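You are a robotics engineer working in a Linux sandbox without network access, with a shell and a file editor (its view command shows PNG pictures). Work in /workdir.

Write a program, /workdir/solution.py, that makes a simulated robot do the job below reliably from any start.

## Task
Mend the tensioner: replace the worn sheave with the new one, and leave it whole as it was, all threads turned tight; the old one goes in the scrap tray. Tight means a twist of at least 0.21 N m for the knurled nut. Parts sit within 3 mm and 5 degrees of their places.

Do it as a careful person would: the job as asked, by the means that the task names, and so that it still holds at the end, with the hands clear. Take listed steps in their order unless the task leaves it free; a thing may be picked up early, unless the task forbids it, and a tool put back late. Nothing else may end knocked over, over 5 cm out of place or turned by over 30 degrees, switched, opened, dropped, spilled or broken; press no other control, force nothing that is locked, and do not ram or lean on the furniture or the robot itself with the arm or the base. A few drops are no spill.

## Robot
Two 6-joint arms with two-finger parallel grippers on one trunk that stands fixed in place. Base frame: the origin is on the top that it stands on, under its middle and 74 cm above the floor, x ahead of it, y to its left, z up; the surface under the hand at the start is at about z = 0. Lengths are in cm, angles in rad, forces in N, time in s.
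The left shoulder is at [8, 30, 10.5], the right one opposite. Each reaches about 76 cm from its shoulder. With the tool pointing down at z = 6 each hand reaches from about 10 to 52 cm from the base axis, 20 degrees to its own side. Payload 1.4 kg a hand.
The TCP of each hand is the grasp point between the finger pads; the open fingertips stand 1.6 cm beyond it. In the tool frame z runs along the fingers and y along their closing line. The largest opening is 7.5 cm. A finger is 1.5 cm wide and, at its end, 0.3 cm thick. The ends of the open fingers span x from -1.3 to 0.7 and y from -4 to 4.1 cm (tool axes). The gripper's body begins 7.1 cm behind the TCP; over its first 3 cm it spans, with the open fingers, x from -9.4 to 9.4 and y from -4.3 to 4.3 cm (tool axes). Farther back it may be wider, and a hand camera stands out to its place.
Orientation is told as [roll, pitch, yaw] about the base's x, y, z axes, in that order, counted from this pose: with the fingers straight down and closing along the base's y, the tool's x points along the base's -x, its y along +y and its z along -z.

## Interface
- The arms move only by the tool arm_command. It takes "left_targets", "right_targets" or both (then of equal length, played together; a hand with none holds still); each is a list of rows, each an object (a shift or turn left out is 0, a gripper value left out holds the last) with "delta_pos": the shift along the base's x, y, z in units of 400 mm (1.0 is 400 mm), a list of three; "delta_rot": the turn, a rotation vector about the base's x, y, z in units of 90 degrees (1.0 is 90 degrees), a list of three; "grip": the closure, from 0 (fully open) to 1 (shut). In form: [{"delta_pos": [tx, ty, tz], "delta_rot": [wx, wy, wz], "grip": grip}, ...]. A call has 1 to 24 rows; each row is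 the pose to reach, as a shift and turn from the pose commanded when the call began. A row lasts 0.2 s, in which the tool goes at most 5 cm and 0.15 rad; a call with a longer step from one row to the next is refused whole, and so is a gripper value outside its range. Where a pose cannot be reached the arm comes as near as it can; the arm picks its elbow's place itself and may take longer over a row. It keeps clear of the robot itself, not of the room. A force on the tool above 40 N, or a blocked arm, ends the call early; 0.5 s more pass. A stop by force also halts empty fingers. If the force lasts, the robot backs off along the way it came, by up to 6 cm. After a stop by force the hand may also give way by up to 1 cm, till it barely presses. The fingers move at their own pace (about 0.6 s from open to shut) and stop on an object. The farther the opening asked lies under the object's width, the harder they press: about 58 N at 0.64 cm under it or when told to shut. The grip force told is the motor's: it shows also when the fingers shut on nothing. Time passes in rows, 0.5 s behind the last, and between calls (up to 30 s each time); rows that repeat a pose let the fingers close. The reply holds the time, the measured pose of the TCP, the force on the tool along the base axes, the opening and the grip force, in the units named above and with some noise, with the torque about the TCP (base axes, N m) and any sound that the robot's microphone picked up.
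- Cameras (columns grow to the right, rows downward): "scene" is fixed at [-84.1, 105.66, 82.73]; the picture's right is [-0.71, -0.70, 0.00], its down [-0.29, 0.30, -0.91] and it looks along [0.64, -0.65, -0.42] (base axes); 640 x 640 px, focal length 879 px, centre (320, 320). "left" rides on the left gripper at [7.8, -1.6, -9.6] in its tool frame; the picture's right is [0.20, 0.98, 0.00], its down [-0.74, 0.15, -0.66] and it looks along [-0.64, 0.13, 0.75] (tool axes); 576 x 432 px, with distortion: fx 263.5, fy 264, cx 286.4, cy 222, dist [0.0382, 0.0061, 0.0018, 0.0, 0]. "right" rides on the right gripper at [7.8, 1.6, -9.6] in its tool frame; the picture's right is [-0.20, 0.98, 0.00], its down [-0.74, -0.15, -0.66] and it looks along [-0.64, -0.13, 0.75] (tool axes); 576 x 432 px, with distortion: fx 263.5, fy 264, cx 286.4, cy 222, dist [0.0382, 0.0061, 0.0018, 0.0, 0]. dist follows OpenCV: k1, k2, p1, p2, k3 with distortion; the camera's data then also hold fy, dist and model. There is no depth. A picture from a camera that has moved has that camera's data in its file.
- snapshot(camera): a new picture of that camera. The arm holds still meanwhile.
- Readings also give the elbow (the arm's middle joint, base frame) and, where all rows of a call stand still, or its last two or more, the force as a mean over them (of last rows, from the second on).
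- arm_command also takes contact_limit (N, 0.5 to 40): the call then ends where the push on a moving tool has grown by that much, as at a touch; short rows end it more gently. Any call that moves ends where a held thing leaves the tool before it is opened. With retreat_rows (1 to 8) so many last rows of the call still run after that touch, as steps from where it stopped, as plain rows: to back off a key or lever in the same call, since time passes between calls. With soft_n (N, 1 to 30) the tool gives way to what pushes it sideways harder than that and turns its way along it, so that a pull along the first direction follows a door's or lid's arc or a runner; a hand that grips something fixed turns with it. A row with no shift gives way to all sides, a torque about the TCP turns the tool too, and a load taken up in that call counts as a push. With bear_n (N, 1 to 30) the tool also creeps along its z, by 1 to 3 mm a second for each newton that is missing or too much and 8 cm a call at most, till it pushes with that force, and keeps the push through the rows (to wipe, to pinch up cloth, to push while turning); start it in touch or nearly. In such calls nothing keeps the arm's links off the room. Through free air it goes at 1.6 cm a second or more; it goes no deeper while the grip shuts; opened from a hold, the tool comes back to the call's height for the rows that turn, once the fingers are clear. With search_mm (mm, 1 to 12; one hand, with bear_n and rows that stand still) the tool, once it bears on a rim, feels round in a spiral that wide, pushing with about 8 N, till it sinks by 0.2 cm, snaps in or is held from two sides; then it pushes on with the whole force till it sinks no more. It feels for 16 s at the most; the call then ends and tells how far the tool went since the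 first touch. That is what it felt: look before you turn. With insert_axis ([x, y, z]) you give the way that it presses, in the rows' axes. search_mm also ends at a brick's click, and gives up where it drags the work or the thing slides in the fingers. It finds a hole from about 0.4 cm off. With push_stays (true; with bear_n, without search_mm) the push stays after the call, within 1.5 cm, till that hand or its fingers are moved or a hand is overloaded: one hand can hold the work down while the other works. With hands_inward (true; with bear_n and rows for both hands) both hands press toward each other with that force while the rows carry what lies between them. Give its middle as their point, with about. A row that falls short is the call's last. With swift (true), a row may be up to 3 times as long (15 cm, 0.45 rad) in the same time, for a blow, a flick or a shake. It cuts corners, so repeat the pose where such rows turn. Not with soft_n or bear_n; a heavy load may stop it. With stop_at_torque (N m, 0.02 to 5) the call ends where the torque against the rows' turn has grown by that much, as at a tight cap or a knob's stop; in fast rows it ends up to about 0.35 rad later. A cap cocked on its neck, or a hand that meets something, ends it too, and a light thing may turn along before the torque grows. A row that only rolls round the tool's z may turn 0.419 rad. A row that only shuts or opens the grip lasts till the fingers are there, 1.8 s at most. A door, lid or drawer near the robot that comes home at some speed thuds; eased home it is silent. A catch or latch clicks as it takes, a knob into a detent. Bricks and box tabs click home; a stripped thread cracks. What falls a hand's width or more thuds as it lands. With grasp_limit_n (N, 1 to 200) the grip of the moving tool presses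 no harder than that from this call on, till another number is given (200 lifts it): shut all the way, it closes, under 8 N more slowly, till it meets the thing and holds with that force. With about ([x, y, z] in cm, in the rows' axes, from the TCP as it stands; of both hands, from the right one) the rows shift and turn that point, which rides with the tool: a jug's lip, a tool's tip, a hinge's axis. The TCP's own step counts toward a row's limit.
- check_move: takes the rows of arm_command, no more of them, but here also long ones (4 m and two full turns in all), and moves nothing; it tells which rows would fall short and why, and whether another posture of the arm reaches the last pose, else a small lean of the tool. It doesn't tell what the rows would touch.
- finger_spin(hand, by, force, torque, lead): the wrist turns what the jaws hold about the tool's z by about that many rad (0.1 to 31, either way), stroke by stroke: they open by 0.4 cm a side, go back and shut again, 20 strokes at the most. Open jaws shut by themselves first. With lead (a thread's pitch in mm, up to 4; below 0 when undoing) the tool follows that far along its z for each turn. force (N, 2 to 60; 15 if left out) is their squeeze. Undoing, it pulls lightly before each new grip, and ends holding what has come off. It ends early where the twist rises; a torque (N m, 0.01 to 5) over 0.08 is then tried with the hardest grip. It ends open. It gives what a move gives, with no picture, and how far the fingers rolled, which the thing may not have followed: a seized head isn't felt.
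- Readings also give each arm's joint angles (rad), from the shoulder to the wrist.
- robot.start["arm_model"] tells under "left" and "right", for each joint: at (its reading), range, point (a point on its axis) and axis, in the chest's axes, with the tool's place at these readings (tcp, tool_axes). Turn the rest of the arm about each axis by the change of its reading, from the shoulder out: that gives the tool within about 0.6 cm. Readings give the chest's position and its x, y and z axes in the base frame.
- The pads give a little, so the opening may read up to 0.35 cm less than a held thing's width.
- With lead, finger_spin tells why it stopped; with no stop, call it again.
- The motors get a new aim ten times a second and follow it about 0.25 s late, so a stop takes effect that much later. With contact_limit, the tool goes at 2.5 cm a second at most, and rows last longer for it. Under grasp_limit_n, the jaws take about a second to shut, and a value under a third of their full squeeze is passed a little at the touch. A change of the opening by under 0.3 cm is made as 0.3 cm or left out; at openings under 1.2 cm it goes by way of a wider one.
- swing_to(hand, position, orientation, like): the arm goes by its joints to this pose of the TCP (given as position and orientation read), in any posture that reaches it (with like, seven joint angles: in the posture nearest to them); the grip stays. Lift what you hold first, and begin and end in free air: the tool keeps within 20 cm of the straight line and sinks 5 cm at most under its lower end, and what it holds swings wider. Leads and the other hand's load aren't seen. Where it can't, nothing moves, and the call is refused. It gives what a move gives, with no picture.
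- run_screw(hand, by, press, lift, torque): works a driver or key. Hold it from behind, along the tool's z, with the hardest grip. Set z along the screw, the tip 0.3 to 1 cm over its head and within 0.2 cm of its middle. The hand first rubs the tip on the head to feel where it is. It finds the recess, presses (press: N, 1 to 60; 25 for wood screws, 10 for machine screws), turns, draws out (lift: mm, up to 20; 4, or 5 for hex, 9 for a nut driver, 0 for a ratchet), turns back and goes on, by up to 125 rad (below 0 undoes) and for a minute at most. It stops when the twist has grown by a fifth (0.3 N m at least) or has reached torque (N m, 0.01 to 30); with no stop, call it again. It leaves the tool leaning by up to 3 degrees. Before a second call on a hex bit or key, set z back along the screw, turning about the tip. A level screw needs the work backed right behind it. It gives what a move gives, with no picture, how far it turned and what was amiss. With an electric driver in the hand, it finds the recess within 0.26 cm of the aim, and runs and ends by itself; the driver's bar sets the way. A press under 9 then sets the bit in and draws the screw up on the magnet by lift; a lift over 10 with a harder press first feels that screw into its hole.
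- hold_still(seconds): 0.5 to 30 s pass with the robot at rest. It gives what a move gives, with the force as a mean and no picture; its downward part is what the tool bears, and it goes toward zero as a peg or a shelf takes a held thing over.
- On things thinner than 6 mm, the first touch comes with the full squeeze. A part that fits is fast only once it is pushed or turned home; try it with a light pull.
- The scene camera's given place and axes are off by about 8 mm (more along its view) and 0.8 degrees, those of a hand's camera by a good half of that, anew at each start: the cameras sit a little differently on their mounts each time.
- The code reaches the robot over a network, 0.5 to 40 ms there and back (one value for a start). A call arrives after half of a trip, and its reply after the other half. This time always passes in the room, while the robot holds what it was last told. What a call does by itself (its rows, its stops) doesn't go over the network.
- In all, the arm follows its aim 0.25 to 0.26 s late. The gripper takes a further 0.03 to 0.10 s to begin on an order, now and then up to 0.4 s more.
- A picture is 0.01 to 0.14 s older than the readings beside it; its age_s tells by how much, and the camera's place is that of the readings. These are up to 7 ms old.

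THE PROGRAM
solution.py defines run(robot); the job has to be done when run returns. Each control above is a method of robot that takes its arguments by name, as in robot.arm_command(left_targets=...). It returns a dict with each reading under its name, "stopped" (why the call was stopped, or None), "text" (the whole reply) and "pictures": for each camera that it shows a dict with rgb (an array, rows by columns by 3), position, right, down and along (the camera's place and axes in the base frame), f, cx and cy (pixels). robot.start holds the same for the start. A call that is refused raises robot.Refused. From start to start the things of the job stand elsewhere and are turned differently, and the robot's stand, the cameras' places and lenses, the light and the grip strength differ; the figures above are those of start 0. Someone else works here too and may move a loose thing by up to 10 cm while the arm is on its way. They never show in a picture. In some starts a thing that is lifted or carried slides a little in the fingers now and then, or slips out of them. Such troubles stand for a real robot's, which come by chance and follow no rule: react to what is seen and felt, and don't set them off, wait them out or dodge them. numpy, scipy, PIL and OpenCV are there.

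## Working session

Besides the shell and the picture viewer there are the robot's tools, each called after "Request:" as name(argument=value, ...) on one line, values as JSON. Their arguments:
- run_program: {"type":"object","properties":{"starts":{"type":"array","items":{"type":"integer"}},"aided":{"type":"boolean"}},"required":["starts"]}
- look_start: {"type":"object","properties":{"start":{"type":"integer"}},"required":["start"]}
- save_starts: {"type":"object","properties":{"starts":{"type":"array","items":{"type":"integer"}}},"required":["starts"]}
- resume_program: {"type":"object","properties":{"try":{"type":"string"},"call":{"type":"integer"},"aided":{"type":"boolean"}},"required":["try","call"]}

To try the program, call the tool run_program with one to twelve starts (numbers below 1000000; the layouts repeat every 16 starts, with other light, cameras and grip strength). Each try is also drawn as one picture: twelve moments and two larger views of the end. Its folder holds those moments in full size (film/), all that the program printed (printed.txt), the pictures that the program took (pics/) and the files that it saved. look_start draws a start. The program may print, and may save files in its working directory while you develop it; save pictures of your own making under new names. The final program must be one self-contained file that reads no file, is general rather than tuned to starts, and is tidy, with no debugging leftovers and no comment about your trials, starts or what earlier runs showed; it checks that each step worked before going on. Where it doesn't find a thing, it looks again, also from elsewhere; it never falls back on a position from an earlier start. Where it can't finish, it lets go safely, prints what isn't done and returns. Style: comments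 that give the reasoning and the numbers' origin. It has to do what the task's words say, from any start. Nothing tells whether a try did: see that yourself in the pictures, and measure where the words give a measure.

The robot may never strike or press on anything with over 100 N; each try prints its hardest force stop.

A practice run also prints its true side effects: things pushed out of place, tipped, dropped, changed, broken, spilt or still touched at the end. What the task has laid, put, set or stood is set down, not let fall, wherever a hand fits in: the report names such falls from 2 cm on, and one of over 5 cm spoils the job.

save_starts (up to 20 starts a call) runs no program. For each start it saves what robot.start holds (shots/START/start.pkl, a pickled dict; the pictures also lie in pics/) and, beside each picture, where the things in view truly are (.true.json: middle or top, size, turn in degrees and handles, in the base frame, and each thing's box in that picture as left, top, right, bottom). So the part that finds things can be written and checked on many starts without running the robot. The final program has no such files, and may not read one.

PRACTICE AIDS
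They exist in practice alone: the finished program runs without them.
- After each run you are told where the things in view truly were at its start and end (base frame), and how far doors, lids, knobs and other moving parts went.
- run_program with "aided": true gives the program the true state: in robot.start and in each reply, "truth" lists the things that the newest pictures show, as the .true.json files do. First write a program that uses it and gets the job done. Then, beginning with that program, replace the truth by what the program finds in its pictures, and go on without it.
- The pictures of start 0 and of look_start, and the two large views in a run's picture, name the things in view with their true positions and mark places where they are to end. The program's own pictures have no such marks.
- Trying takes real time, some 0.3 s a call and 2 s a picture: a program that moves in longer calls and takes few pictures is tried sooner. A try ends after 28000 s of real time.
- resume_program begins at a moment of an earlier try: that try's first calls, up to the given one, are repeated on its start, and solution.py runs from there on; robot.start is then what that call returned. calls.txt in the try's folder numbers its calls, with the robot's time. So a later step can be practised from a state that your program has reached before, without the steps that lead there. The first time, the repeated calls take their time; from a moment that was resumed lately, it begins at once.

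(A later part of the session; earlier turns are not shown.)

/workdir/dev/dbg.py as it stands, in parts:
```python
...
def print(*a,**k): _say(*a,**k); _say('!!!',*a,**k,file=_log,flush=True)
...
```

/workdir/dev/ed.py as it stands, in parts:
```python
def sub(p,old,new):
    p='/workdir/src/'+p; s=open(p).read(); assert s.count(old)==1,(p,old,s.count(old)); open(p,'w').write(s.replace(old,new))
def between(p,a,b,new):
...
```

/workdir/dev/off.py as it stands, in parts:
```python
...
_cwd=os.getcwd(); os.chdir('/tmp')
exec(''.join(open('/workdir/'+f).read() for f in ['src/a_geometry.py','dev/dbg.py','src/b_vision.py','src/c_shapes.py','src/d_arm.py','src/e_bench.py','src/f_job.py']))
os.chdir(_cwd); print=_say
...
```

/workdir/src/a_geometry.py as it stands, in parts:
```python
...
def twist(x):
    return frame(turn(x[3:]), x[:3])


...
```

```bash
cd /workdir && cat src/e_bench.py
```

```text
# ---------------------------------------------------------------- what is on the bench
# How far a thing may be off its last known pose (cm and rad, own axes).
LYING = np.array([.5, .5, .001, .0001, .0001, .1])
TUMBLED = np.array([.5, .5, .5, .15, .15, .15])
SEATED = np.array([.07, .07, .02, .002, .002, .005])    # the bores leave 0.11 cm
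ON_POST = np.array([.05, .05, .3, .002, .002, .005])
IN_HAND = np.array([.12, .02, .2, .01, .03, .01])       # the pads fix y, but let it slide and swing
FINE, WIDE = (8, 4, 2, 2), (24, 14, 8, 4, 2, 2)         # px within which edges are sought, round by round


class Thing:
    """`pose` is in the base frame, in the tool's while the thing is held, and None while it is missing.
    A `mounted` thing is on the tensioner, so that the hand's pose can be taken from it. A `fallen` one
    may lie any way up, and on top of other things."""

    def __init__(self, name, kind, seat=None):
        self.name, self.kind, self.seat = name, kind, seat
        self.pose, self.mounted, self.last = seat, seat is not None, None
        self.seen = self.fallen = False

    @property
    def loose(self):
        return TUMBLED if self.fallen else LYING

    def body(self, pose, held, spread):
        if spread is not None and self.kind.round:      # a fit can't tell how a round thing is turned
            spread = np.r_[spread[:5], 1e-5]
        return Body(self.kind.solid, pose, held, spread)

    def lose(self, where, fallen=False):
        self.pose, self.mounted, self.last, self.fallen = None, False, where, self.fallen or fallen


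class Bench:
    """Keeps track of the things and of the hands by fitting their drawings to the hand cameras' pictures."""

    def __init__(self):
        self.new, self.tray = Thing('new sheave', SHEAVE), Thing('scrap tray', TRAY)
        self.things = []
        DBG.bench = self
        self.bare = np.zeros(GROUND.shape[:2], bool)

    def assemble(self, pose):
        self.plate, self.bar = Thing('plate', PLATE, pose), Thing('tie bar', BAR, pose @ at(0, 0, BAR_Z, 90 * DEG))
        self.nuts, self.stacks = [], []
        for side, y in (('right', -POST_Y), ('left', POST_Y)):
            self.nuts.append(Thing(f'{side} nut', NUT, pose @ at(0, y, NUT_Z)))
            self.stacks.append([Thing(f'{side} {name}', kind, pose @ at(0, y, z)) for name, kind, z in zip(
                ('lower sheave', 'lower spacer', 'upper sheave', 'upper spacer'), (SHEAVE, SPACER) * 2, STACK_Z)])
        self.things = [self.plate, self.bar, self.new, self.tray] + self.nuts + self.stacks[0] + self.stacks[1]

    def bodies(self, arm, gauged=()):
        """All known things as bodies. Loose ones may have been moved, and `gauged` ones may sit at another height."""
        def spread(t):
            if t.mounted:
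                return None if t is self.plate else ON_POST if t in gauged else SEATED
            return IN_HAND if t is arm.held else t.loose

        return {t: t.body(t.pose, t is arm.held, spread(t)) for t in self.things if t.pose is not None}

    def known(self, arm):
        """The known things and the robot, as the camera has them."""
        bodies = [*self.bodies(arm).values(), *arm.hand_bodies(), Body(ROBOT, np.eye(4))]
        return [b.in_camera(arm.pose, arm.mount) for b in bodies]

    def register(self, arm, free, doubt, rough):
        """Fits the arm's picture. Gives the hand's pose, its covariance and the bodies."""
        bodies = self.bodies(arm, free)
        everything, start = [*bodies.values(), *arm.hand_bodies()], None
        if rough:
            fixed = [i for i, t in enumerate(bodies) if t.mounted]
            R = rough_turn(arm.view, Edges(arm.view, self.known(arm), fixed, pitch=8))
            start = arm.pose @ arm.mount @ frame(R) @ inv(arm.mount)
        return *fit(arm.view, arm.pose, doubt, arm.mount, everything, WIDE if rough else FINE, start), bodies

    def look(self, arm, *free):
        """Takes a picture and updates the hand, what it holds and the `free` things, marking each as seen or not."""
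        arm.snapshot()
        doubt = arm.doubt
        unsure = np.trace(doubt[3:, 3:]) > (1.2 * DEG) ** 2     # over 5 px: too far for the fine search
        for rough in (unsure, True):
            pose, left, bodies = self.register(arm, free, doubt, rough)
            fixed = [b for t, b in bodies.items() if t.mounted]
            agrees = share(fixed) > 0.55 or sum(b.expected for b in fixed) < 60
            if agrees:
                break
            arm.fault_doubt = arm.fault_doubt + np.diag((0.2 * FAULTS) ** 2)
            doubt = arm.doubt
        DBG.look(arm, pose, left, bodies, free)
        if not agrees:
            raise Mishap('the tensioner does not look as expected')
        arm.learn(pose, left)
        for t, b in bodies.items():
            t.seen = share([b]) > t.kind.proof
            if t is arm.held:
                self.follow(arm, t, b)
            elif t.mounted:
                if t.seen and t in free:
                    t.pose = at_height(t.pose, b.pose[2, 3])
            elif b.expected > max(15, 0.4 * self.whole(arm, t.kind, t.pose)):       # else it is hidden or far
                if t.seen:
                    t.pose = b.pose
                if share([b]) < t.kind.proof + 0.2 or t.fallen and t in free:       # another pose may fit better
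                    t.lose(t.pose)
                    self.spot(arm, t, b if t.seen else None)
        for t in self.things:
            if t.pose is None and t not in bodies:
                self.spot(arm, t)

    def whole(self, arm, kind, pose):
        """About how many edge points a thing would show if nothing hid it."""
        return kind.girth * arm.view.focal[0] / (PITCH * norm(pose[:3, 3] - (arm.pose @ arm.mount)[:3, 3]))

    def fit_alone(self, arm, thing, pose, spread):
        """Fits one thing from a rough pose, with the hand and all else fixed."""
        body = thing.body(pose, thing is arm.held, spread)
        others = [Body(b.solid, b.pose, b.carried, used=False) for t, b in self.bodies(arm).items() if t is not thing]
        fit(arm.view, arm.pose, np.eye(6) * 1e-8, arm.mount, [body] + others + arm.hand_bodies(), WIDE[1:])
        DBG.spot(arm, thing, pose, body)
        return body

    def follow(self, arm, thing, body):
        """Updates the held part. If it fits badly, it may have slid or swung farther than a fine fit follows."""
        if body.matched < 0.65 * body.expected - 5:
            starts = [at(x, 0, z) @ thing.pose @ frame(turn([0, swing, 0]))
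                      for x, z, swing in product((-.4, .4), (0, .6), (-.2, .2))]
            other = max((self.fit_alone(arm, thing, pose, 4 * IN_HAND) for pose in starts), key=lambda b: b.matched)
            if share([other]) > max(0.6, share([body]) + 0.15):
                body = other
        thing.seen = share([body]) > thing.kind.proof
        if thing.seen and body.matched > 20:        # fewer points don't tell its distance
            thing.pose = body.pose

    def spot_tensioner(self, arm):
        """Fits the tensioner to a new picture: where the other hand saw it, or round anything like its
        red bar. Gives the hand's position in the tensioner's frame."""
        arm.snapshot()
        hand = [b.in_camera(arm.pose, arm.mount) for b in arm.hand_bodies()]
        before = [self.plate.pose] if self.things else []
        yaw = yaw_of(before[0]) if before else 0     # its two ends are alike
        guesses = [at(*bar[:2, 3], 0, yaw + wrap(yaw_of(bar) - 90 * DEG - yaw, np.pi))
                   for bar in sightings(arm.view, arm.pose @ arm.mount, hand, BAR, BAR_Z)]
        for guess in before + guesses:
            self.assemble(guess)
            pose, _, bodies = self.register(arm, (), np.diag(np.repeat([2, .08], 3) ** 2), True)
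            DBG.look(arm, pose, _, bodies, ())
            # The leaflet's flat drawings match under half of the edges.
            if share(bodies.values()) > 0.6 and sum(b.matched for b in bodies.values()) > 100:
                self.assemble(at_height(upright(arm.pose @ inv(pose) @ guess), 0))
                return (inv(guess) @ pose)[:2, 3]
        self.things = []
        for pose in before:
            self.assemble(pose)
        return None

    def anchor(self, seen, read):
        """Places the tensioner by the two hands' positions, which the motors tell far better than their angles."""
        yaw = np.arctan2(*(read[1] - read[0])[::-1]) - np.arctan2(*(seen[1] - seen[0])[::-1])
        self.assemble(at(*np.mean(read, 0), 0, yaw) @ at(*-np.mean(seen, 0)))

    def brownness(self, arm, sheaves):
        """For each sheave, how many of its edge points are brown, less those that are yellow."""
        order = list(self.bodies(arm))
        edges = Edges(arm.view, self.known(arm), [order.index(t) for t in sheaves])
        inside = edges.uv - 3 * edges.normal
        vote = arm.view.shows(BROWN, inside, YELLOW) - arm.view.shows(YELLOW, inside, BROWN)
        return np.array([vote[edges.body == order.index(t)].sum() for t in sheaves])

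    def note_bare(self, arm):
        uv, expected = level(arm.view, arm.pose @ arm.mount, self.known(arm), 0)
        self.bare |= (expected == TABLE) & (arm.view.shows(TABLE, uv, GREY) > 0.5)

    def spot(self, arm, thing, body=None):
        """Seeks a missing thing in the arm's picture, unless a doubtful fit, `body`, remains the best."""
        kind, found = thing.kind, [] if body is None else [body]
        # The leaflet's drawings and the clipboard's brown edge can pass for a part. So the search keeps before them,
        # or near where the thing was: it may have been moved by 10 cm, or have bounced.
        if thing.last is None:
            last, within = np.eye(4), GROUND[..., 0] < self.plate.pose[0, 3] + 16
        else:
            last, within = thing.last, np.linalg.norm(GROUND - thing.last[:2, 3], axis=-1) < 14
        for z in LEVELS if thing.fallen else [0]:
            for place in sightings(arm.view, arm.pose @ arm.mount, self.known(arm), kind, z, within):
                for tumble in kind.tumbles if thing.fallen else [np.eye(4)]:
                    other = self.fit_alone(arm, thing, place @ tumble, 2 * thing.loose)
                    # A mere glimpse of the outline proves nothing, and one picture tells the height within 0.8 cm.
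                    glimpse = min(0.4, kind.proof + 0.05) * self.whole(arm, kind, other.pose)
                    if other.matched > glimpse and share([other]) > kind.proof + 0.1 and self.hover(thing, other.pose) < 0.8:
                        found.append(other)

        def merit(b):
            """Seen from one side, two lies may fit alike. Then the likelier is taken: one that is flat
            or on the rim, the same as before, and neither in the air nor in the bench."""
            steady = not 0.1 < abs(b.pose[2, 2]) < 0.98
            as_before = norm(gap(last, kind.twin(b.pose, last))[3:]) < 20 * DEG
            fitting = (b.matched - (b.expected - b.matched) / 2) / self.whole(arm, kind, b.pose)
            return fitting + 0.06 * steady + 0.1 * as_before - 0.2 * self.hover(thing, b.pose)

        thing.seen = bool(found)
        if found:
            thing.pose = kind.twin(max(found, key=merit).pose, last)

    def hover(self, thing, pose):
        """How far a fallen thing at this pose would be from lying on something."""
        skin = apply(pose, thing.kind.solid.skin)
        return abs(min(skin[:, 2].min(), self.clearance(skin, thing))) if thing.fallen else 0

    def clearance(self, points, but):
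        """How near points come to the known things, but for one."""
        return min(t.kind.solid.distance(apply(inv(t.pose), points)).min()
                   for t in self.things if t.pose is not None and t is not but)

    def is_bare(self, kind, pose):
        """Whether a thing would have 1.5 cm of free bench round it."""
        under = kind.margin(apply(inv(pose), np.c_[GROUND.reshape(-1, 2), np.zeros(self.bare.size)])[:, :2]) < 1.5
        return self.bare.ravel()[under].mean() > 0.97
```

```bash
cd /workdir && sed -n 1,300p src/f_job.py
```

```text
# ---------------------------------------------------------------- the job
# The hand leans outward by one of the first three, and so reaches 40, 45 or 49 cm at that height. The others
# serve in tight places. Beyond -40 degrees the gripper's body would meet the bench, and beyond 42 the camera.
LEANS = np.array([8, 14, 20, 0, -10, -20, 30, -30, -40, 42]) * DEG
SPINS = np.array([0, 30, -30, 60, -60, 90, -90, 15, -15, 45, -45, 75, -75, 105, -105]) * DEG
PRESS = 0.35        # an aim this far below a touch presses with 4 N
TIGHT = 0.38        # N m over the joints' friction: 0.21 asked, plus four times the reading's noise
PARK, SCRAP, SEAT = 'on the bench', 'in the scrap tray', 'on the tensioner'


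def excess(lean):
    """By how much a lean goes beyond what the hand can do over the bench."""
    return lean - np.clip(lean, LEANS.min(), LEANS.max())


class Job:
    def __init__(self, robot):
        self.arms = [Arm(robot, 'right'), Arm(robot, 'left')]
        self.bench = Bench()
        self.todo = ['find the tensioner and its worn sheave', 'replace the sheave']

    # -- getting about
    def rise(self, arm, step=1.5):
        if arm.lowest(arm.pose) < CROSS_Z - 0.7:
            arm.go(arm.aloft(arm.pose), step)

    def rest(self, arm):
        if not arm.resting:
            self.rise(arm)
            arm.cross(arm.outlook(-25 * DEG * arm.inward, 22))
            arm.resting = True

    def travel(self, arm, T, opening=None):
        for other in self.arms:
            if other is not arm:
                self.rest(other)
        arm.resting = False
        self.rise(arm)
        arm.cross(T, opening)

    def settle(self, arm, wanted, tolerance, *free):
        """Brings the hand to the pose that `wanted` gives, which may change with each picture."""
        for _ in range(4):
            for _ in range(4):      # friction swallows the first corrections
                if arm.off(wanted()) > 0.7 * tolerance:
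                    arm.steer(wanted())
            self.watch(arm, *free)
            if arm.off(wanted()) < tolerance:
                return
        if arm.off(wanted()) > 0.5:
            raise Mishap('the hand does not get to its place')

    def watch(self, arm, *free):
        """Looks, and makes sure that the held part and the free things are where they should be."""
        before = [thing.pose for thing in free]
        self.bench.look(arm, *free)
        if arm.held and arm.opening < arm.held.kind.width - 0.8:
            raise Mishap(f'the {arm.held.name} has left the fingers')
        for thing, pose in zip(free, before):
            if not thing.mounted and (not thing.seen or apart(pose, thing.pose, 4) > 2):
                raise Mishap(f'the {thing.name} is not where it was')

    # -- finding things
    def outlooks(self, arm):
        """Views that cover all that a hand reaches, the middle of the bench first."""
        return [arm.outlook(heading * DEG * arm.inward, radius)
                for heading, radius in ((68, 16), (28, 16), (-12, 16), (-50, 16), (-20, 28), (20, 28), (55, 28))]

    def outlook_on(self, arm, point, short):
        """A view from `short` cm before a point."""
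        heading = np.clip(arm.heading(point) * arm.inward, -80 * DEG, 72 * DEG) * arm.inward     # short of the mast
        return arm.outlook(heading, np.clip(arm.radius(point) - short, 16, 33))

    def find_tensioner(self, arm):
        """Gives the hand's position as seen from the tensioner, and as read."""
        near = [self.outlook_on(arm, self.bench.plate.pose[:, 3], short) for short in (8, 14) if self.bench.things]
        for T in near + self.outlooks(arm):
            self.travel(arm, T, 7.5)
            seen = self.bench.spot_tensioner(arm)
            arm.fit_mount()
            if seen is not None:
                return seen, arm.read[:2, 3]
        raise Mishap('the tensioner is nowhere to be seen')

    def survey(self):
        """Finds the tensioner and its worn sheave, and learns each arm's errors on it while looking round."""
        bench = self.bench
        self.find_tensioner(self.arms[0])
        bench.anchor(*zip(*[self.find_tensioner(arm) for arm in self.arms]))
        sheaves = [t for stack in bench.stacks for t in stack[::2]]
        brown = np.zeros(len(sheaves))
        for arm in self.arms[::-1]:
            for T in [self.outlook_on(arm, bench.plate.pose[:, 3], short) for short in (16, 8)] + self.outlooks(arm)[:4]:
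                self.travel(arm, T)
                self.glance(arm)
                brown += bench.brownness(arm, sheaves)
        DBG.note('brown', brown)
        if brown.max() < 10:
            raise Mishap('no sheave looks worn')
        worn = sheaves[brown.argmax()]
        worn.name, worn.kind = 'worn sheave', WORN
        return True

    def glance(self, arm):
        self.bench.look(arm)
        self.bench.note_bare(arm)

    def search(self, thing):
        """Looks for a missing thing: round its last place, then everywhere, nearest first."""
        views = [(arm, T) for arm in self.arms for T in self.outlooks(arm)]
        if thing.last is not None:
            point = thing.last[:, 3]
            views.sort(key=lambda view: norm(view[1][:2, 3] - point[:2]))
            for arm, short in product(self.nearest(point), (8, 16, 0)):
                if thing.pose is None:
                    self.peer(arm, self.outlook_on(arm, point, short), thing)
        for view in views:
            if thing.pose is None:
                thing.last = None
                self.peer(*view, thing)
        if thing.pose is None:
            thing.fallen = thing.kind is not TRAY
            raise Mishap(f'the {thing.name} is nowhere to be seen')
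        return True

    def peer(self, arm, T, thing):
        """Looks for the thing from a pose. A drawing on the leaflet would seem to move when the camera does."""
        self.travel(arm, T, None if arm.held else 7.5)
        self.glance(arm)
        if thing.pose is not None:
            first = thing.pose
            arm.cross(arm.outlook(arm.heading(T[:, 3]), arm.radius(T[:, 3]) + (5 if arm.radius(T[:, 3]) < 22 else -5)))
            self.bench.look(arm, thing)
            if thing.pose is not None and norm(gap(first, thing.pose)[:3]) > 2.5:
                thing.lose(first)

    # -- planning
    def nearest(self, *points):
        return sorted(self.arms, key=lambda arm: max(map(arm.radius, points)))

    def has_room(self, arm, thing, stance, grip, opening):
        """Whether the hand can come straight down to its grip on the thing, and go up again, clear of all else."""
        hand, skin = stance @ grip, hand_skin(opening)
        if any(apart(hand, pose) < 3 for pose in arm.barred):
            return False
        # The leaflet, too pale to be made out, begins 12 cm behind the tensioner's middle and leans back.
        leaflet = max(self.bench.plate.pose[0, 3] + 12, hand[0, 3] + 6)
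        # The fingers are known to the millimetre; the bulk behind them is not.
        for piece, room in ((skin[:, 2] > -7, 0.15), (skin[:, 2] <= -7, 1)):
            points = np.concatenate([apply(raised(hand, dz), skin[piece]) for dz in (0, 2, 5)])
            if ((points[:, 0] - points[:, 2] / 2).max() > leaflet or ROBOT.distance(points).min() < 0.5
                    or self.bench.clearance(points, thing) < room):
                return False
        # A steep lean is needed near the bench only.
        lift = min(CROSS_Z - thing.kind.bottom(stance), 6 if -hand[2, 2] < np.cos(25 * DEG) else CROSS_Z)
        return arm.reaches(hand) and arm.reaches(raised(hand, lift))

    def stances(self, arm, thing, grip, pose, any_yaw=False):
        """Turnings of the thing, put at a pose, in which the hand has room with this grip."""
        straight = arm.heading(pose[:, 3]) - yaw_of(pose @ grip)
        for yaw in straight + SPINS if any_yaw or thing.kind.round else [0]:
            turned = moved(pose, np.r_[0, 0, 0, yaw * UP])
            if self.has_room(arm, thing, turned, grip, thing.kind.opening):
                yield turned

    def holds(self, arm, kind, pose, plain):
        """Stances and grips for a part at a pose, the best first: all, or only the `plain` ones."""
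        turned = [facing(pose, arm.heading(pose[:, 3]) + spin) for spin in SPINS] if kind.round else [pose]
        # The bar can be taken from either side and, at a pinch, off its middle.
        shifts = [[np.eye(4)]] if kind.round else [[at(x, 0, 0, yaw) for yaw in (0, np.pi)] for x in (0, 3, -3)]
        for sides, rank in product(shifts[:1] if plain else shifts, range(3 if plain else len(LEANS))):
            for stance, side in product(turned, sides):
                # A part that is not upright is taken leaning so that the hand can turn it up as far as may be.
                roll = np.arctan2(stance[2, 0], stance[2, 2])
                quarters = int(wrap(roll + 45 * DEG) // (90 * DEG))
                leans = sorted(LEANS, key=lambda lean: abs(excess(wrap(lean - quarters * 90 * DEG))))
                if abs(stance[2, 1]) < 0.6:     # else one finger would have to get under it
                    yield stance, side @ kind.grip(leans[rank], quarters)

    def way(self, thing, start, goal):
        """An arm, grip and stance to take the thing at `start` such that it can be put at `goal`, if one is given."""
        kind = thing.kind
        floor = kind.bottom(start)
        for arm in self.nearest(start[:, 3], (start if goal is None else goal)[:, 3]):
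            for stance, grip in self.holds(arm, kind, start, goal is not None):
                points = apply(grip, hand_skin(kind.opening))
                if (kind.solid.distance(points).min() > 0.1 and apply(stance, points)[:, 2].min() > floor + 0.1
                        and self.has_room(arm, thing, stance, grip, kind.opening)
                        and (goal is None or next(self.stances(arm, thing, grip, goal), None) is not None)):
                    return arm, grip, stance
        return None

    def parking(self, arm, thing, grip, goal):
        """A free place on the bench from which the held thing can go on to `goal`; as nearly upright as the hand gets it."""
        bench, kind = self.bench, thing.kind
        closing, fingers = grip[:3, 1], grip[:3, 2]
        lean = np.arctan2(fingers @ np.cross(closing, UP), -fingers[2])
        attitude = frame(turn(excess(lean) * closing))
        attitude[2, 3] = -kind.bottom(attitude)
        room = 8 if excess(lean) else 3.5       # a part that is left to tip over has to be taken leaning again
        # Near its seat, but such that a push of 10 cm leaves it in reach and clear of the robot and the leaflet.
        spots = GROUND[::4, ::4][bench.bare[::4, ::4]]
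        radius, mast, seat = (np.linalg.norm(spots - point, axis=1) for point in (arm.foot, 0, thing.seat[:2, 3]))
        cramped = np.maximum([21 - radius, radius - 36, 20 - mast, spots[:, 0] - thing.seat[0, 3], abs(spots[:, 1]) - 48], 0)
        for x, y in spots[np.argsort(seat + 5 * cramped.sum(0))]:
            if bench.clearance(np.array([(x, y, 0.6)]), thing) < kind.half.min() + room:
                continue
            for pose in self.stances(arm, thing, grip, at(x, y) @ attitude, any_yaw=True):
                skin = apply(pose, kind.solid.skin)
                if (bench.clearance(skin, thing) > room and ROBOT.distance(skin).min() > 1.5
                        and ROBOT.distance(apply(pose @ grip, hand_skin(0))).min() > 3
                        and bench.is_bare(kind, upright(pose)) and self.way(thing, at(x, y, 0, yaw_of(pose)), goal)):
                    return pose
                if kind.round:
                    break
        raise Mishap(f'there is no room for the {thing.name}')

    # -- taking
    def approach(self, arm, thing, grip, opening):
        """Brings the hand to 2.2 cm above a pose in the thing's frame."""
        self.travel(arm, arm.aloft(thing.pose @ grip), opening)
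        if arm.lowest(thing.pose @ grip) + 6 < CROSS_Z:
            arm.go(raised(thing.pose @ grip, 6))
        self.watch(arm, thing)
        self.settle(arm, lambda: raised(thing.pose @ grip, 2.2), 0.25, thing)

    def take(self, thing, arm, grip, stance):
        thing.pose = stance
        self.approach(arm, thing, grip, thing.kind.opening)
        self.settle(arm, lambda: thing.pose @ grip, 0.15, thing)
        if thing.kind is NUT and thing.mounted:
            self.unscrew(arm, thing, grip)
        else:
            self.shut(arm, thing)
        # The closing fingers have centred and squared the part.
        pose = inv(arm.pose) @ thing.pose
        square = inv(grip)
        square[[0, 2], 3] = pose[[0, 2], 3]
        thing.pose, thing.mounted, thing.fallen, arm.held = square, False, False, thing
        self.rise(arm, 0.6)
        self.watch(arm)

    def shut(self, arm, thing):
        arm.grip(0)
        if abs(arm.opening - thing.kind.width + 0.1) > 0.45:
            arm.grip(thing.kind.opening)
            raise Mishap(f'the fingers missed the {thing.name}')

    def shoves(self, thing):
        """Ways to get a part that no grip fits into the open with the shut fingertips, the best first: an arm,
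        the hand's pose in the part's frame, and the stroke. They push from behind or else drag it by its top."""
        kind, axis = thing.kind, thing.pose[:3, 2] * (1, 1, 0)
        skin, middle = apply(thing.pose, kind.solid.skin), apply(thing.pose, kind.height / 2 * UP)
        top = skin[np.linalg.norm(skin - middle, axis=1) < kind.half.min() + 0.8, 2].max()
        near_top = skin[skin[:, 2] > top - 0.8] - middle

        def room(way):
            return sum(min(self.bench.clearance(points, thing), ROBOT.distance(points).min())
                       for points in [skin + s * way + 0.3 * UP for s in (1, 2, 3, 4)])

        if norm(axis) > 0.85:       # on edge: it tips over, at best onto its underside
            ways = [-axis / norm(axis), axis / norm(axis)]
        else:
            ways = sorted((turn(yaw * DEG * UP)[:, 0] for yaw in range(0, 360, 30)), key=room)[:-5:-1]
        for behind, way, arm, lean, spin in product((1, 0), ways, self.nearest(middle), LEANS, SPINS):
            # The tips are 1.2 wide and taper, so 1.5 behind the part they come down clear of it.
            back = behind * (1.5 - (near_top @ way)[abs(near_top @ np.cross(way, UP)) < 2].min())
            hand = arm.over(at(*middle - back * way, arm.heading(middle) + spin) @ kind.grip(lean), top - 0.6 * behind)
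            if all(self.has_room(arm, thing, at(*s * way) @ thing.pose, inv(thing.pose) @ hand, 0) for s in (0, 2, 4)):
                yield arm, inv(thing.pose) @ arm.over(hand, top), 4 * way

    def shove(self, thing):
        plan = None if thing.mounted else next(self.shoves(thing), None)
        if plan is None:
            raise Mishap(f'no hand can get at the {thing.name}')
        arm, grip, stroke = plan
        DBG.note('drag', stroke, grip[:3, 3], (thing.pose @ grip)[:3, 2], arm.spin(thing.pose @ grip) / DEG)
        self.approach(arm, thing, grip, 0)
        top = arm.lowest(thing.pose @ grip)
        arm.go(raised(thing.pose @ grip, 1), 0.5)
        self.sink(arm, top - 0.2, top + 0.3)
        arm.line(raised(arm.aim, -PRESS))
        arm.barred.append(arm.pose)     # if the part stays, the next shove is another
        thing.lose(at(*stroke) @ thing.pose, fallen=True)
        arm.line(at(*stroke) @ arm.aim, 0.4)

    # -- putting
    def holding(self, arm, pose):
        """The hand's pose that has the held part at a pose."""
        return pose @ inv(arm.held.pose)

    def lower(self, arm, z):
        """Aims the held part straight down at a height, looks, and gives the height that it has come to."""
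        arm.steer(raised(arm.pose, z - (arm.pose @ arm.held.pose)[2, 3]), 0.3)
        self.watch(arm)
        return (arm.pose @ arm.held.pose)[2, 3]

    def let_go(self, arm, mounted):
        thing = arm.held
        arm.send([arm.read])        # a pressing hand would spring down as it opens
```

```bash
cd /workdir && sed -n 300,600p src/f_job.py
```

```text
        arm.send([arm.read])        # a pressing hand would spring down as it opens
        arm.grip(thing.kind.opening)
        thing.pose, thing.mounted, arm.held = arm.pose @ thing.pose, mounted, None

    def set_down(self, arm, goal, floor, *free):
        """Puts the held part on the bench or, with that among the free things, in the tray."""
        thing = arm.held

        def above(dz):
            return lambda: arm.over(self.holding(arm, goal()), floor + dz)

        self.travel(arm, arm.aloft(above(0)()))
        arm.go(above(6)())
        self.watch(arm, *free)
        self.settle(arm, above(4), 0.4, *free)
        if not free and self.bench.clearance(apply(goal(), thing.kind.solid.skin), thing) < 1.5:
            raise Mishap(f'the place for the {thing.name} is no longer free')
        self.settle(arm, above(1.2), 0.3)
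        self.sink(arm, floor - 0.8, floor + 0.8)
        DBG.note('touch at', arm.lowest(arm.pose) - floor, arm.pose[:2, 3])
        if arm.lowest(arm.pose) > floor + 0.6:
            raise Mishap(f'something is under the {thing.name}')
        self.let_go(arm, False)
        if tilt_of(goal()) < 5 * DEG:
            thing.pose = at_height(upright(thing.pose), floor)
            arm.go(raised(arm.pose, 4.5), 0.7)
            self.watch(arm, thing)
        else:
            DBG.note('turned to', tilt_of(goal()) / DEG)
            thing.lose(thing.pose, fallen=True)
            self.rise(arm, 0.7)

    def wiggle(self, arm):
        """Feels round with the pressed part: 0.45 cm outdoes the joints' friction and a miss of 0.15."""
        centre = arm.aim
        radii = 0.45 * np.minimum(np.arange(2, 24) / 16, 1)
        arm.send([moved(centre, np.r_[r * np.cos(0.9 * k), r * np.sin(0.9 * k), 0, 0, 0, 1.2 * DEG * np.sin(2.1 * k)])
                  for k, r in enumerate(radii)] + [centre] * 2)
        self.watch(arm)
        return (arm.pose @ arm.held.pose)[2, 3]

    def sink(self, arm, z, top):
        """Lowers the hand or its part to a height, unless it touches below `top`: after a step of 0.2 cm that the
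        hand hardly follows it presses with under 4 N, and a spacer swings in the fingers only from 6 N on."""
        arm.line(raised(arm.aim, -0.7), 0.35)       # takes up the joints' friction
        for _ in range(int((arm.lowest(arm.pose) - z) / 0.2) + 6):
            before = arm.read[2, 3]
            if arm.lowest(arm.pose) < z:
                break
            arm.send([raised(arm.aim, -0.2)])
            if before - arm.read[2, 3] < 0.07 and arm.lowest(arm.pose) < top:
                break

    def enter(self, arm, seat):
        """Gets the held part onto its post. The bores leave 0.11 cm, less than the joints' friction, which
        however repeats: so after a miss the same dip is made again, shifted by what it missed. If that
        fails too, the dips search round, first along the camera's view, in which it sees least well."""
        rim = arm.held.kind.rim
        depth = 0.16 if arm.held.kind is NUT else 0.4        # a nut's thread begins 0.3 inside
        if rim < STUD_TOP:
            self.settle(arm, lambda: self.holding(arm, at_height(seat, STUD_TOP + 0.7)), 0.2)
        self.settle(arm, lambda: self.holding(arm, at_height(seat, rim + 1)), 0.08)
        for x, y in 0.13 * np.array([(0, 0), (1, 0), (-1, 0), (0, 1), (0, -1), (2, 0), (-2, 0), (0, 0)]):
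            above = arm.aim
            self.sink(arm, rim - depth - 0.1, rim + 0.3)
            self.watch(arm)
            if (arm.pose @ arm.held.pose)[2, 3] < rim - depth:
                return
            miss = gap(arm.pose @ arm.held.pose, seat @ at(x, y)) * (1, 1, 0, 1, 1, 1)
            DBG.note('missed by', miss)
            arm.line(moved(above, miss), 0.4)
            self.watch(arm)
        raise Mishap(f'the {arm.held.name} does not go on its post')

    def mount(self, arm, seat):
        thing, home = arm.held, seat[2, 3]
        self.travel(arm, self.holding(arm, at_height(seat, CROSS_Z)))
        self.watch(arm)
        self.enter(arm, seat)
        if thing.kind is NUT:
            self.screw_on(arm, thing)
        else:
            z = self.lower(arm, home - PRESS)
            for _ in range(3):
                if z > home + 0.2:
                    self.lower(arm, home - PRESS)
                    z = self.wiggle(arm)
            if z > home + 0.2:
                raise Mishap(f'the {thing.name} sticks on its post')
            self.let_go(arm, True)
            thing.pose = seat
        arm.go(raised(arm.pose, 3), 0.7)
        self.watch(arm, thing)
        if not thing.seen or abs(thing.pose[2, 3] - home) > 0.2:
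            raise Mishap(f'the {thing.name} is not down on its seat')
        thing.pose = thing.seat

    # -- the nuts
    def round_nut(self, arm, nut, grip, spin, dz=0.):
        """The hand's pose on the nut, turned about the stud. The hand leans, so the wrist alone can't do this."""
        return at(*nut.seat[:2, 3], nut.pose[2, 3] + dz, arm.heading(nut.seat[:, 3]) + spin) @ grip

    def span(self, arm, nut, grip):
        """How far to either side the hand can turn the nut, even at the stud's top."""
        dz = STUD_TOP + 0.4 - nut.pose[2, 3]
        for span in np.array([92, 80, 65, 50]) * DEG:
            if all(arm.reaches(self.round_nut(arm, nut, grip, side * span, dz)) for side in (-1, 1)):
                return span
        return 35 * DEG

    def stroke(self, arm, nut, grip, end, dz, **options):
        """Turns the hand about the stud: swiftly, unless it is to stop at a torque."""
        start, step = arm.spin(arm.pose), (8 if options else 16) * DEG
        spins = np.linspace(start, end, int(abs(end - start) / step) + 2)[1:]
        aims = [arm.as_read(self.round_nut(arm, nut, grip, spin, dz)) for spin in spins]
        return arm.send(aims + aims[-1:], **options or {'swift': True})

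    def regrip(self, arm, nut, grip, spin, sag):
        """Takes the nut anew at another spin. Gives the sag, by which strokes have to be aimed too high."""
        if arm.opening < NUT.opening - 0.5:
            arm.grip(NUT.opening)
        self.stroke(arm, nut, grip, spin, sag)
        low = self.round_nut(arm, nut, grip, spin)[2, 3] - arm.pose[2, 3]
        if abs(low) > 0.15:
            sag = np.clip(sag + low, -0.3, 1.)
            arm.go(self.round_nut(arm, nut, grip, spin, sag))
        self.shut(arm, nut)
        return sag

    def unscrew(self, arm, nut, grip):
        """Ends with the freed nut in the fingers. Its thread is 6 turns of 0.125 cm long."""
        span, sag = self.span(arm, nut, grip), 0.2
        self.stroke(arm, nut, grip, -span / 2, sag)
        self.watch(arm)
        for _ in range(int(9 * np.pi / span)):
            sag = self.regrip(arm, nut, grip, -span, sag)
            if nut.pose[2, 3] < NUT_Z + 0.5:
                self.stroke(arm, nut, grip, span, sag)
            else:
                # A nut that is pressed jams at the thread's end, so the last turns lift a little.
                # Then a pull of 9 N tells whether it is off.
                z = arm.pose[2, 3]
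                self.stroke(arm, nut, grip, span, sag + 0.2, stop_at_torque=0.3)
                spin = arm.spin(arm.pose)
                arm.go(self.round_nut(arm, nut, grip, spin, sag + 0.9), 0.25)
                if arm.pose[2, 3] > z + 0.4:
                    nut.pose = upright(arm.pose @ inv(grip))
                    return
                arm.go(self.round_nut(arm, nut, grip, spin, sag))
            self.watch(arm, nut)
            DBG.note('nut z', nut.pose[2, 3])
        arm.grip(NUT.opening)
        raise Mishap(f'the {nut.name} does not come off')

    def screw_on(self, arm, nut):
        """Runs the held nut, which sits on the stud's end, down and tightens it. Ends with open fingers."""
        grip, held = NUT.grip(np.arccos(-arm.pose[2, 2])), inv(nut.pose)
        held = at(0, 0, 0, -yaw_of(held)) @ held
        nut.pose, nut.mounted, arm.held = at_height(nut.seat, (arm.pose @ nut.pose)[2, 3]), True, None
        span, sag, friction = self.span(arm, nut, grip), 0.2, []
        self.stroke(arm, nut, held, -span, -0.3, stop_at_torque=0.3)
        for _ in range(int(10 * np.pi / span)):
            self.watch(arm, nut)
            DBG.note('nut z', nut.pose[2, 3], arm.torque)
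            sag = self.regrip(arm, nut, grip, span, sag)
            left = nut.pose[2, 3] - NUT_Z
            press = 0.45 if left > 0.55 else 0.1        # till the thread has surely caught
            if self.stroke(arm, nut, grip, -span, sag - press, **{'stop_at_torque': 0.15} if left < 0.2 else {}):
                friction.append(abs(arm.torque))
                continue
            self.watch(arm, nut)
            if nut.pose[2, 3] < NUT_Z + 0.15 and self.tighten(arm, nut, grip, sag, np.median(friction or [0.1])):
                arm.go(self.round_nut(arm, nut, grip, arm.spin(arm.pose), sag))
                arm.grip(NUT.opening)
                return
        arm.grip(NUT.opening)
        raise Mishap(f'the {nut.name} does not run down')

    def tighten(self, arm, nut, grip, sag, friction):
        """The twist grows by 0.08 N m in 3 degrees, and the fingers would slip at 0.75."""
        self.regrip(arm, nut, grip, 20 * DEG, sag)
        twists = [0]
        for spin in np.arange(17, -20, -3) * DEG:
            arm.send([arm.as_read(self.round_nut(arm, nut, grip, spin, sag))] * 2)
            twists.append(arm.torque - friction)
            DBG.note('twist', arm.torque, friction)
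            if np.mean(twists[-2:]) > TIGHT:
                return True
        return np.mean(twists[-5:]) > 0.28      # weak fingers slip sooner; five readings leave less doubt

    # -- whole moves
    def goal(self, thing, place):
        return at_height(self.bench.tray.pose, TRAY_FLOOR) if place is SCRAP else thing.seat

    def carry(self, thing, place):
        """One leg of a part's way. Tells whether it has arrived; if no one hand can do it, it is put down between them."""
        bench = self.bench
        arm = next((arm for arm in self.arms if arm.held is thing), None)
        for missing in [thing] + [bench.tray] * (place is SCRAP):
            if missing.pose is None:
                self.search(missing)
        goal = self.goal(thing, place)
        # A part that has fallen, or is still in hand after a mishap, may sit askew, so it is put down and taken anew.
        onward = place is not PARK and not thing.fallen and (arm is None or place is SCRAP)
        if arm is None:
            way = onward and self.way(thing, thing.pose, goal)
            if not way:
                onward, way = False, self.way(thing, thing.pose, None)
            if not way:
                self.shove(thing)
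                return False
            arm = way[0]
            self.take(thing, *way)
        grip = inv(thing.pose)
        stance = next(self.stances(arm, thing, grip, goal), None) if onward else None
        if stance is None:
            spot = self.parking(arm, thing, grip, goal)
            self.set_down(arm, lambda: spot, 0)
            return place is PARK and not thing.fallen
        if place is SEAT:
            self.mount(arm, stance)
        else:
            self.set_down(arm, lambda: at(*bench.tray.pose[:2, 3], TRAY_FLOOR, yaw_of(stance)), TRAY_FLOOR, bench.tray)
        return True

    def persist(self, step, *args):
        """Repeats a step until it tells that it is done. A part that has tumbled may need a dozen legs and looks."""
        for arm in self.arms:
            arm.barred = []
        for _ in range(16):
            try:
                if step(*args):
                    return
            except Mishap as mishap:
                print(f'Trying again: {mishap}.')
                self.recover()
        raise Mishap(f'it did not work to {self.todo[0]}')

    def recover(self):
        for arm in self.arms:
            if arm.lowest(arm.pose) < 5:        # something unseen may be in the way, so the next try goes otherwise
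                arm.barred.append(arm.pose)
            if arm.held and arm.opening < arm.held.kind.width - 0.8:
                arm.held.lose(upright(arm.pose @ arm.held.pose), fallen=True)
                arm.held = None

    def mend(self):
        bench = self.bench
        self.persist(self.survey)
        # Nothing is taken apart before all that the job needs is found.
        self.todo[0] = 'find the new sheave and the scrap tray'
        self.persist(lambda: self.search(bench.new) and self.search(bench.tray))
        stack, worn = next((stack, t) for stack in bench.stacks for t in stack if t.kind is WORN)
        bench.new.seat = worn.seat
        above = bench.nuts + [bench.bar] + stack[:stack.index(worn):-1]
        steps = [(t, PARK) for t in above] + [(worn, SCRAP)] + [(t, SEAT) for t in [bench.new] + above[::-1]]
        self.steps(steps)

    def steps(self, steps):
        while steps:
            self.todo = [f'put the {thing.name} {place}' for thing, place in steps]
            DBG.step(self, steps)
            self.persist(self.carry, *steps.pop(0))

    def withdraw(self):
        """Takes the hands away. What one still holds goes to a free place or, failing that, down where it is."""
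        for arm in self.arms:
            with suppress(Mishap):
                if arm.held:
                    spot = self.parking(arm, arm.held, inv(arm.held.pose), None)
                    self.set_down(arm, lambda: spot, 0)
            with suppress(Mishap):
                if arm.held:
                    self.sink(arm, -0.8, CROSS_Z)
                    self.let_go(arm, False)
            with suppress(Mishap):
                self.rest(arm)


def run(robot):
    job = Job(robot)
    try:
        job.mend()
    except Mishap as mishap:
        print(f'Given up: {mishap}. Not done: {"; ".join(job.todo)}.')
    finally:
        job.withdraw()
```

```bash
cd /workdir && cat > src/0_doc.txt <<'EOT'
"""Replaces the worn sheave of the tensioner.

The two nuts, the tie bar and whatever else lies over the worn sheave are taken off and laid on the
bench. The worn sheave goes into the scrap tray and the new one onto its seat; then all is put back
in the reverse order, and the nuts are tightened to a measured twist.

The motors tell the hands' poses only to some degrees, while the bores leave a millimetre. So every
picture is fitted with drawings of the parts, which gives the true pose of the hand, of what it holds
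and of what lies about. Each move is checked that way; one that went wrong is planned anew from what
is then seen. Lengths are in cm, angles in rad.
"""
EOT
cat > dev/final.py <<'EOT'
import re,sys
P='/workdir/src/'
parts=[open(P+n).read().strip('\n') for n in ('a_geometry.py','b_vision.py','c_shapes.py','d_arm.py','e_bench.py','f_job.py')]
s=open(P+'0_doc.txt').read()+'\n\n\n'.join(parts)+'\n'
s=''.join(l for l in s.splitlines(True) if not l.lstrip().startswith('DBG.'))
old='''        self.steps(steps)

    def steps(self, steps):
'''
assert old in s
s=s.replace(old,'')
assert 'DBG' not in s
compile(s,'s','exec')
open(sys.argv[1] if len(sys.argv)>1 else '/workdir/solution.py','w').write(s)
print(len(s.splitlines()),'lines, longest',max(map(len,s.splitlines())))
EOT
python dev/final.py && python -m pyflakes solution.py 2>&1 | head; cat dev/ev.sh dev/sum.sh; cat dev/dbg.py | head -120
```

```text
1594 lines, longest 127
python3.13: No module named pyflakes
#!/bin/sh
# ev.sh NNN : drops and what followed
for d in /workdir/runs/$1_*; do echo "== $(basename $d) $(grep END $d/log.txt)"; awk '/^DROP/{print "  "$0; w=1; next} w&&/truth:/{print "    "substr($0,7,110); w=0} /!!!/&&!/purpose/{m=substr($0,5,110); if(m==l)c++; else {if(c)print "      x"c+1; c=0; print "    "m}; l=m} /^ *(drag|turn)/{print "    "$0}' $d/log.txt; done
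#!/bin/sh
# usage: sum.sh runnumber : one line per event
for d in /workdir/runs/$1_*; do echo "== $(basename $d) grip $(grep -o ' w [23]\.[0-9]* [0-9.]*' $d/log.txt | awk '$3>20{print $3; exit}') $(grep END $d/log.txt)"; grep -E 'STEP|!!!|missed by|twist' $d/log.txt | awk '/^STEP/{s=$0; sub(/STEP /,"",s); sub(/ real.*/,"",s); next} /twist/{t=t" "$2; f=$3; next} {if(s){print "  @"s; s=""}; print "     "substr($0,1,170)} END{print "  twists"t" f="f}'; done
import pickle, os, time, sys, traceback
np.set_printoptions(suppress=True, linewidth=220, precision=2)
_say=print
_log=open('log.txt','a')
def print(*a,**k): _say(*a,**k); _say('!!!',*a,**k,file=_log,flush=True)
def _p(*a,**k): _say(*a,**k,file=_log,flush=True)
class DBG:
    n=0; last=None; base=0; reply=None; t0=time.time()
    @staticmethod
    def fit(view,edges,off,found,seen): DBG.last=(view,edges,off,found,seen)
    @staticmethod
    def draw(tag='',sc=1.5,path=None):
        view,e,off,found,seen=DBG.last
        im=cv2.resize(np.clip(view.rgb*view.white,0,255).astype(np.uint8)[:,:,::-1],None,fx=sc,fy=sc,interpolation=cv2.INTER_CUBIC)
        for u,s,n,o,g in zip(e.uv,seen,e.normal,off,found):
            p=s-n*o
            q=tuple(np.round(((p+.5)*sc-.5)*16).astype(int))
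            cv2.circle(im,q,16,((0,255,0) if abs(o)<1.2 else (255,255,0)) if g else (255,0,255),-1,cv2.LINE_AA,4)
        if path: cv2.imwrite(path,im); return
        os.makedirs('fit',exist_ok=True)
        cv2.imwrite(f'fit/{DBG.n:03d}_{tag}.jpg',im,[cv2.IMWRITE_JPEG_QUALITY,80]); DBG.n+=1
    @staticmethod
    def call(arm): return DBG.base+getattr(arm.robot,'_n',0)
    @staticmethod
    def extra(r): return [l for l in r['text'].split('\n') if not (l.startswith(('t:','left_','right_','chest')) or 'joints allow' in l)]
    @staticmethod
    def sent(arm,r,T,options):
        x=gap(T,arm.read); P=arm.pose
        _p(f"   [{DBG.call(arm)}] t={r['t']} {arm.name[0]} pos",P[:3,3],'spin',round(np.degrees(arm.spin(P))),'lag',x[:3],np.degrees(x[3:]).round(1),'F',np.array(r[arm.name+'_ft_force']),'w',arm.opening,r[arm.name+'_finger_force'],options or '',r['stopped'] or '',DBG.extra(r) or '')
    @staticmethod
    def look(arm,pose,left,bodies,free):
        s=gap(arm.pose,pose); DBG.draw(arm.name[0]+str(DBG.call(arm)))
        fixed=[b for t,b in bodies.items() if t.mounted]
        K={id(v):k for k,v in globals().items() if isinstance(v,Kind)}
        with open('looks.pkl','ab') as f: pickle.dump(dict(n=DBG.n-1,shot=DBG.shots-1,call=DBG.call(arm),arm=arm.name,pose=pose,prior=arm.pose,doubt=arm.doubt,read=arm.read,joints=arm.joints,mount=arm.mount,opening=arm.opening,truth=DBG.reply.get('truth'),missing=[dict(name=t.name,kind=K[id(t.kind)],last=t.last,fallen=t.fallen) for t in DBG.things() if t.pose is None],
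            things=[dict(name=t.name,kind=K[id(t.kind)],before=t.pose,pose=b.pose,held=b.carried,mounted=t.mounted,fallen=t.fallen,spread=b.spread,matched=b.matched,expected=b.expected) for t,b in bodies.items()]),f)
        _p(f'  look {DBG.n-1} [{DBG.call(arm)}] {arm.name[0]} pos',pose[:3,3],'surprise',s[:3],np.degrees(s[3:]).round(1),'sd',np.sqrt(np.diag(left))[:3].max().round(2),f'{sum(b.matched for b in fixed)}/{sum(b.expected for b in fixed)}',
           *[f'| {t.name} {b.matched}/{b.expected} {(pose@b.pose if b.carried else b.pose)[:3,3]}'+(f' ax {np.degrees((pose@b.pose)[:2,2]).round(1)} in {b.pose[:3,3]}' if b.carried else '')+(f' tilt {np.degrees(tilt_of(b.pose)):.0f}' if t.fallen else '')+('' if t.kind.round else f' yaw {np.degrees(yaw_of(pose@b.pose if b.carried else b.pose)):.1f}') for t,b in bodies.items() if b.spread is not None and not t.mounted and b.expected or t in free])
    @staticmethod
    def spot(arm,thing,pose,body):
        if body.matched>0.4*body.expected+2: _p(f'  spot',thing.name,pose[:3,3],'->',body.pose[:3,3],f'yaw {np.degrees(yaw_of(body.pose)):.0f} tilt {np.degrees(tilt_of(body.pose)):.0f} {body.matched}/{body.expected}')
    @staticmethod
    def note(*a): _p('      ',*a)
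    @staticmethod
    def step(job,steps):
        n=DBG.call(job.arms[0])-1
        _p('STEP',steps[0][0].name,steps[0][1],'call',n,'real',round(time.time()-DBG.t0),'cpu',round(time.process_time()))
        th=job.bench.things; K={id(v):k for k,v in globals().items() if isinstance(v,Kind)}
        d=dict(call=n,W=job.bench.plate.pose,bare=job.bench.bare,things=[{**t.__dict__,'kind':K[id(t.kind)]} for t in th],steps=[(th.index(t),p) for t,p in steps],
               arms=[{k:v for k,v in a.__dict__.items() if k not in('robot','view','held')} for a in job.arms])
        pickle.dump(d,open(f'ck_{n}.pkl','wb'))
    @staticmethod
    def resume(robot,path):
        d=pickle.load(open('/workdir/runs/'+path,'rb')); job=Job.__new__(Job); job.arms=[]; DBG.base=d['call']
        for v in d['arms']:
            a=Arm.__new__(Arm); a.__dict__.update(v); a.robot=robot; a.held=None; job.arms.append(a)
        b=job.bench=Bench(); b.assemble(d['W']); b.bare=d['bare']
        for t,v in zip(b.things,d['things']): t.__dict__.update({**v,'kind':globals()[v['kind']]})
        P={p:p for p in(PARK,SCRAP,SEAT)}
        return job,[(b.things[i],P[p]) for i,p in d['steps']]
import gc
DBG.things=lambda: DBG.bench.things
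class Spy:
    def __init__(s,r): s._r=r
    def __getattr__(s,k): return getattr(s._r,k)
    def snapshot(s,**k):
        r=DBG.reply=s._r.snapshot(**k); DBG.shots=getattr(DBG,'shots',0)+1
        old=getattr(DBG,'truth',{}); DBG.truth=old; new=[]
        for t in r.get('truth') or []:
            if 'centre' in t:
                key=(t['name'],tuple(t['centre']),t['tilt'])
                if key not in old: old[key]=1; new.append(f"{t['name']} {t['centre']} y{t['yaw']} t{t['tilt']}")
        if new: _p('      truth:','; '.join(new))
        return r
```

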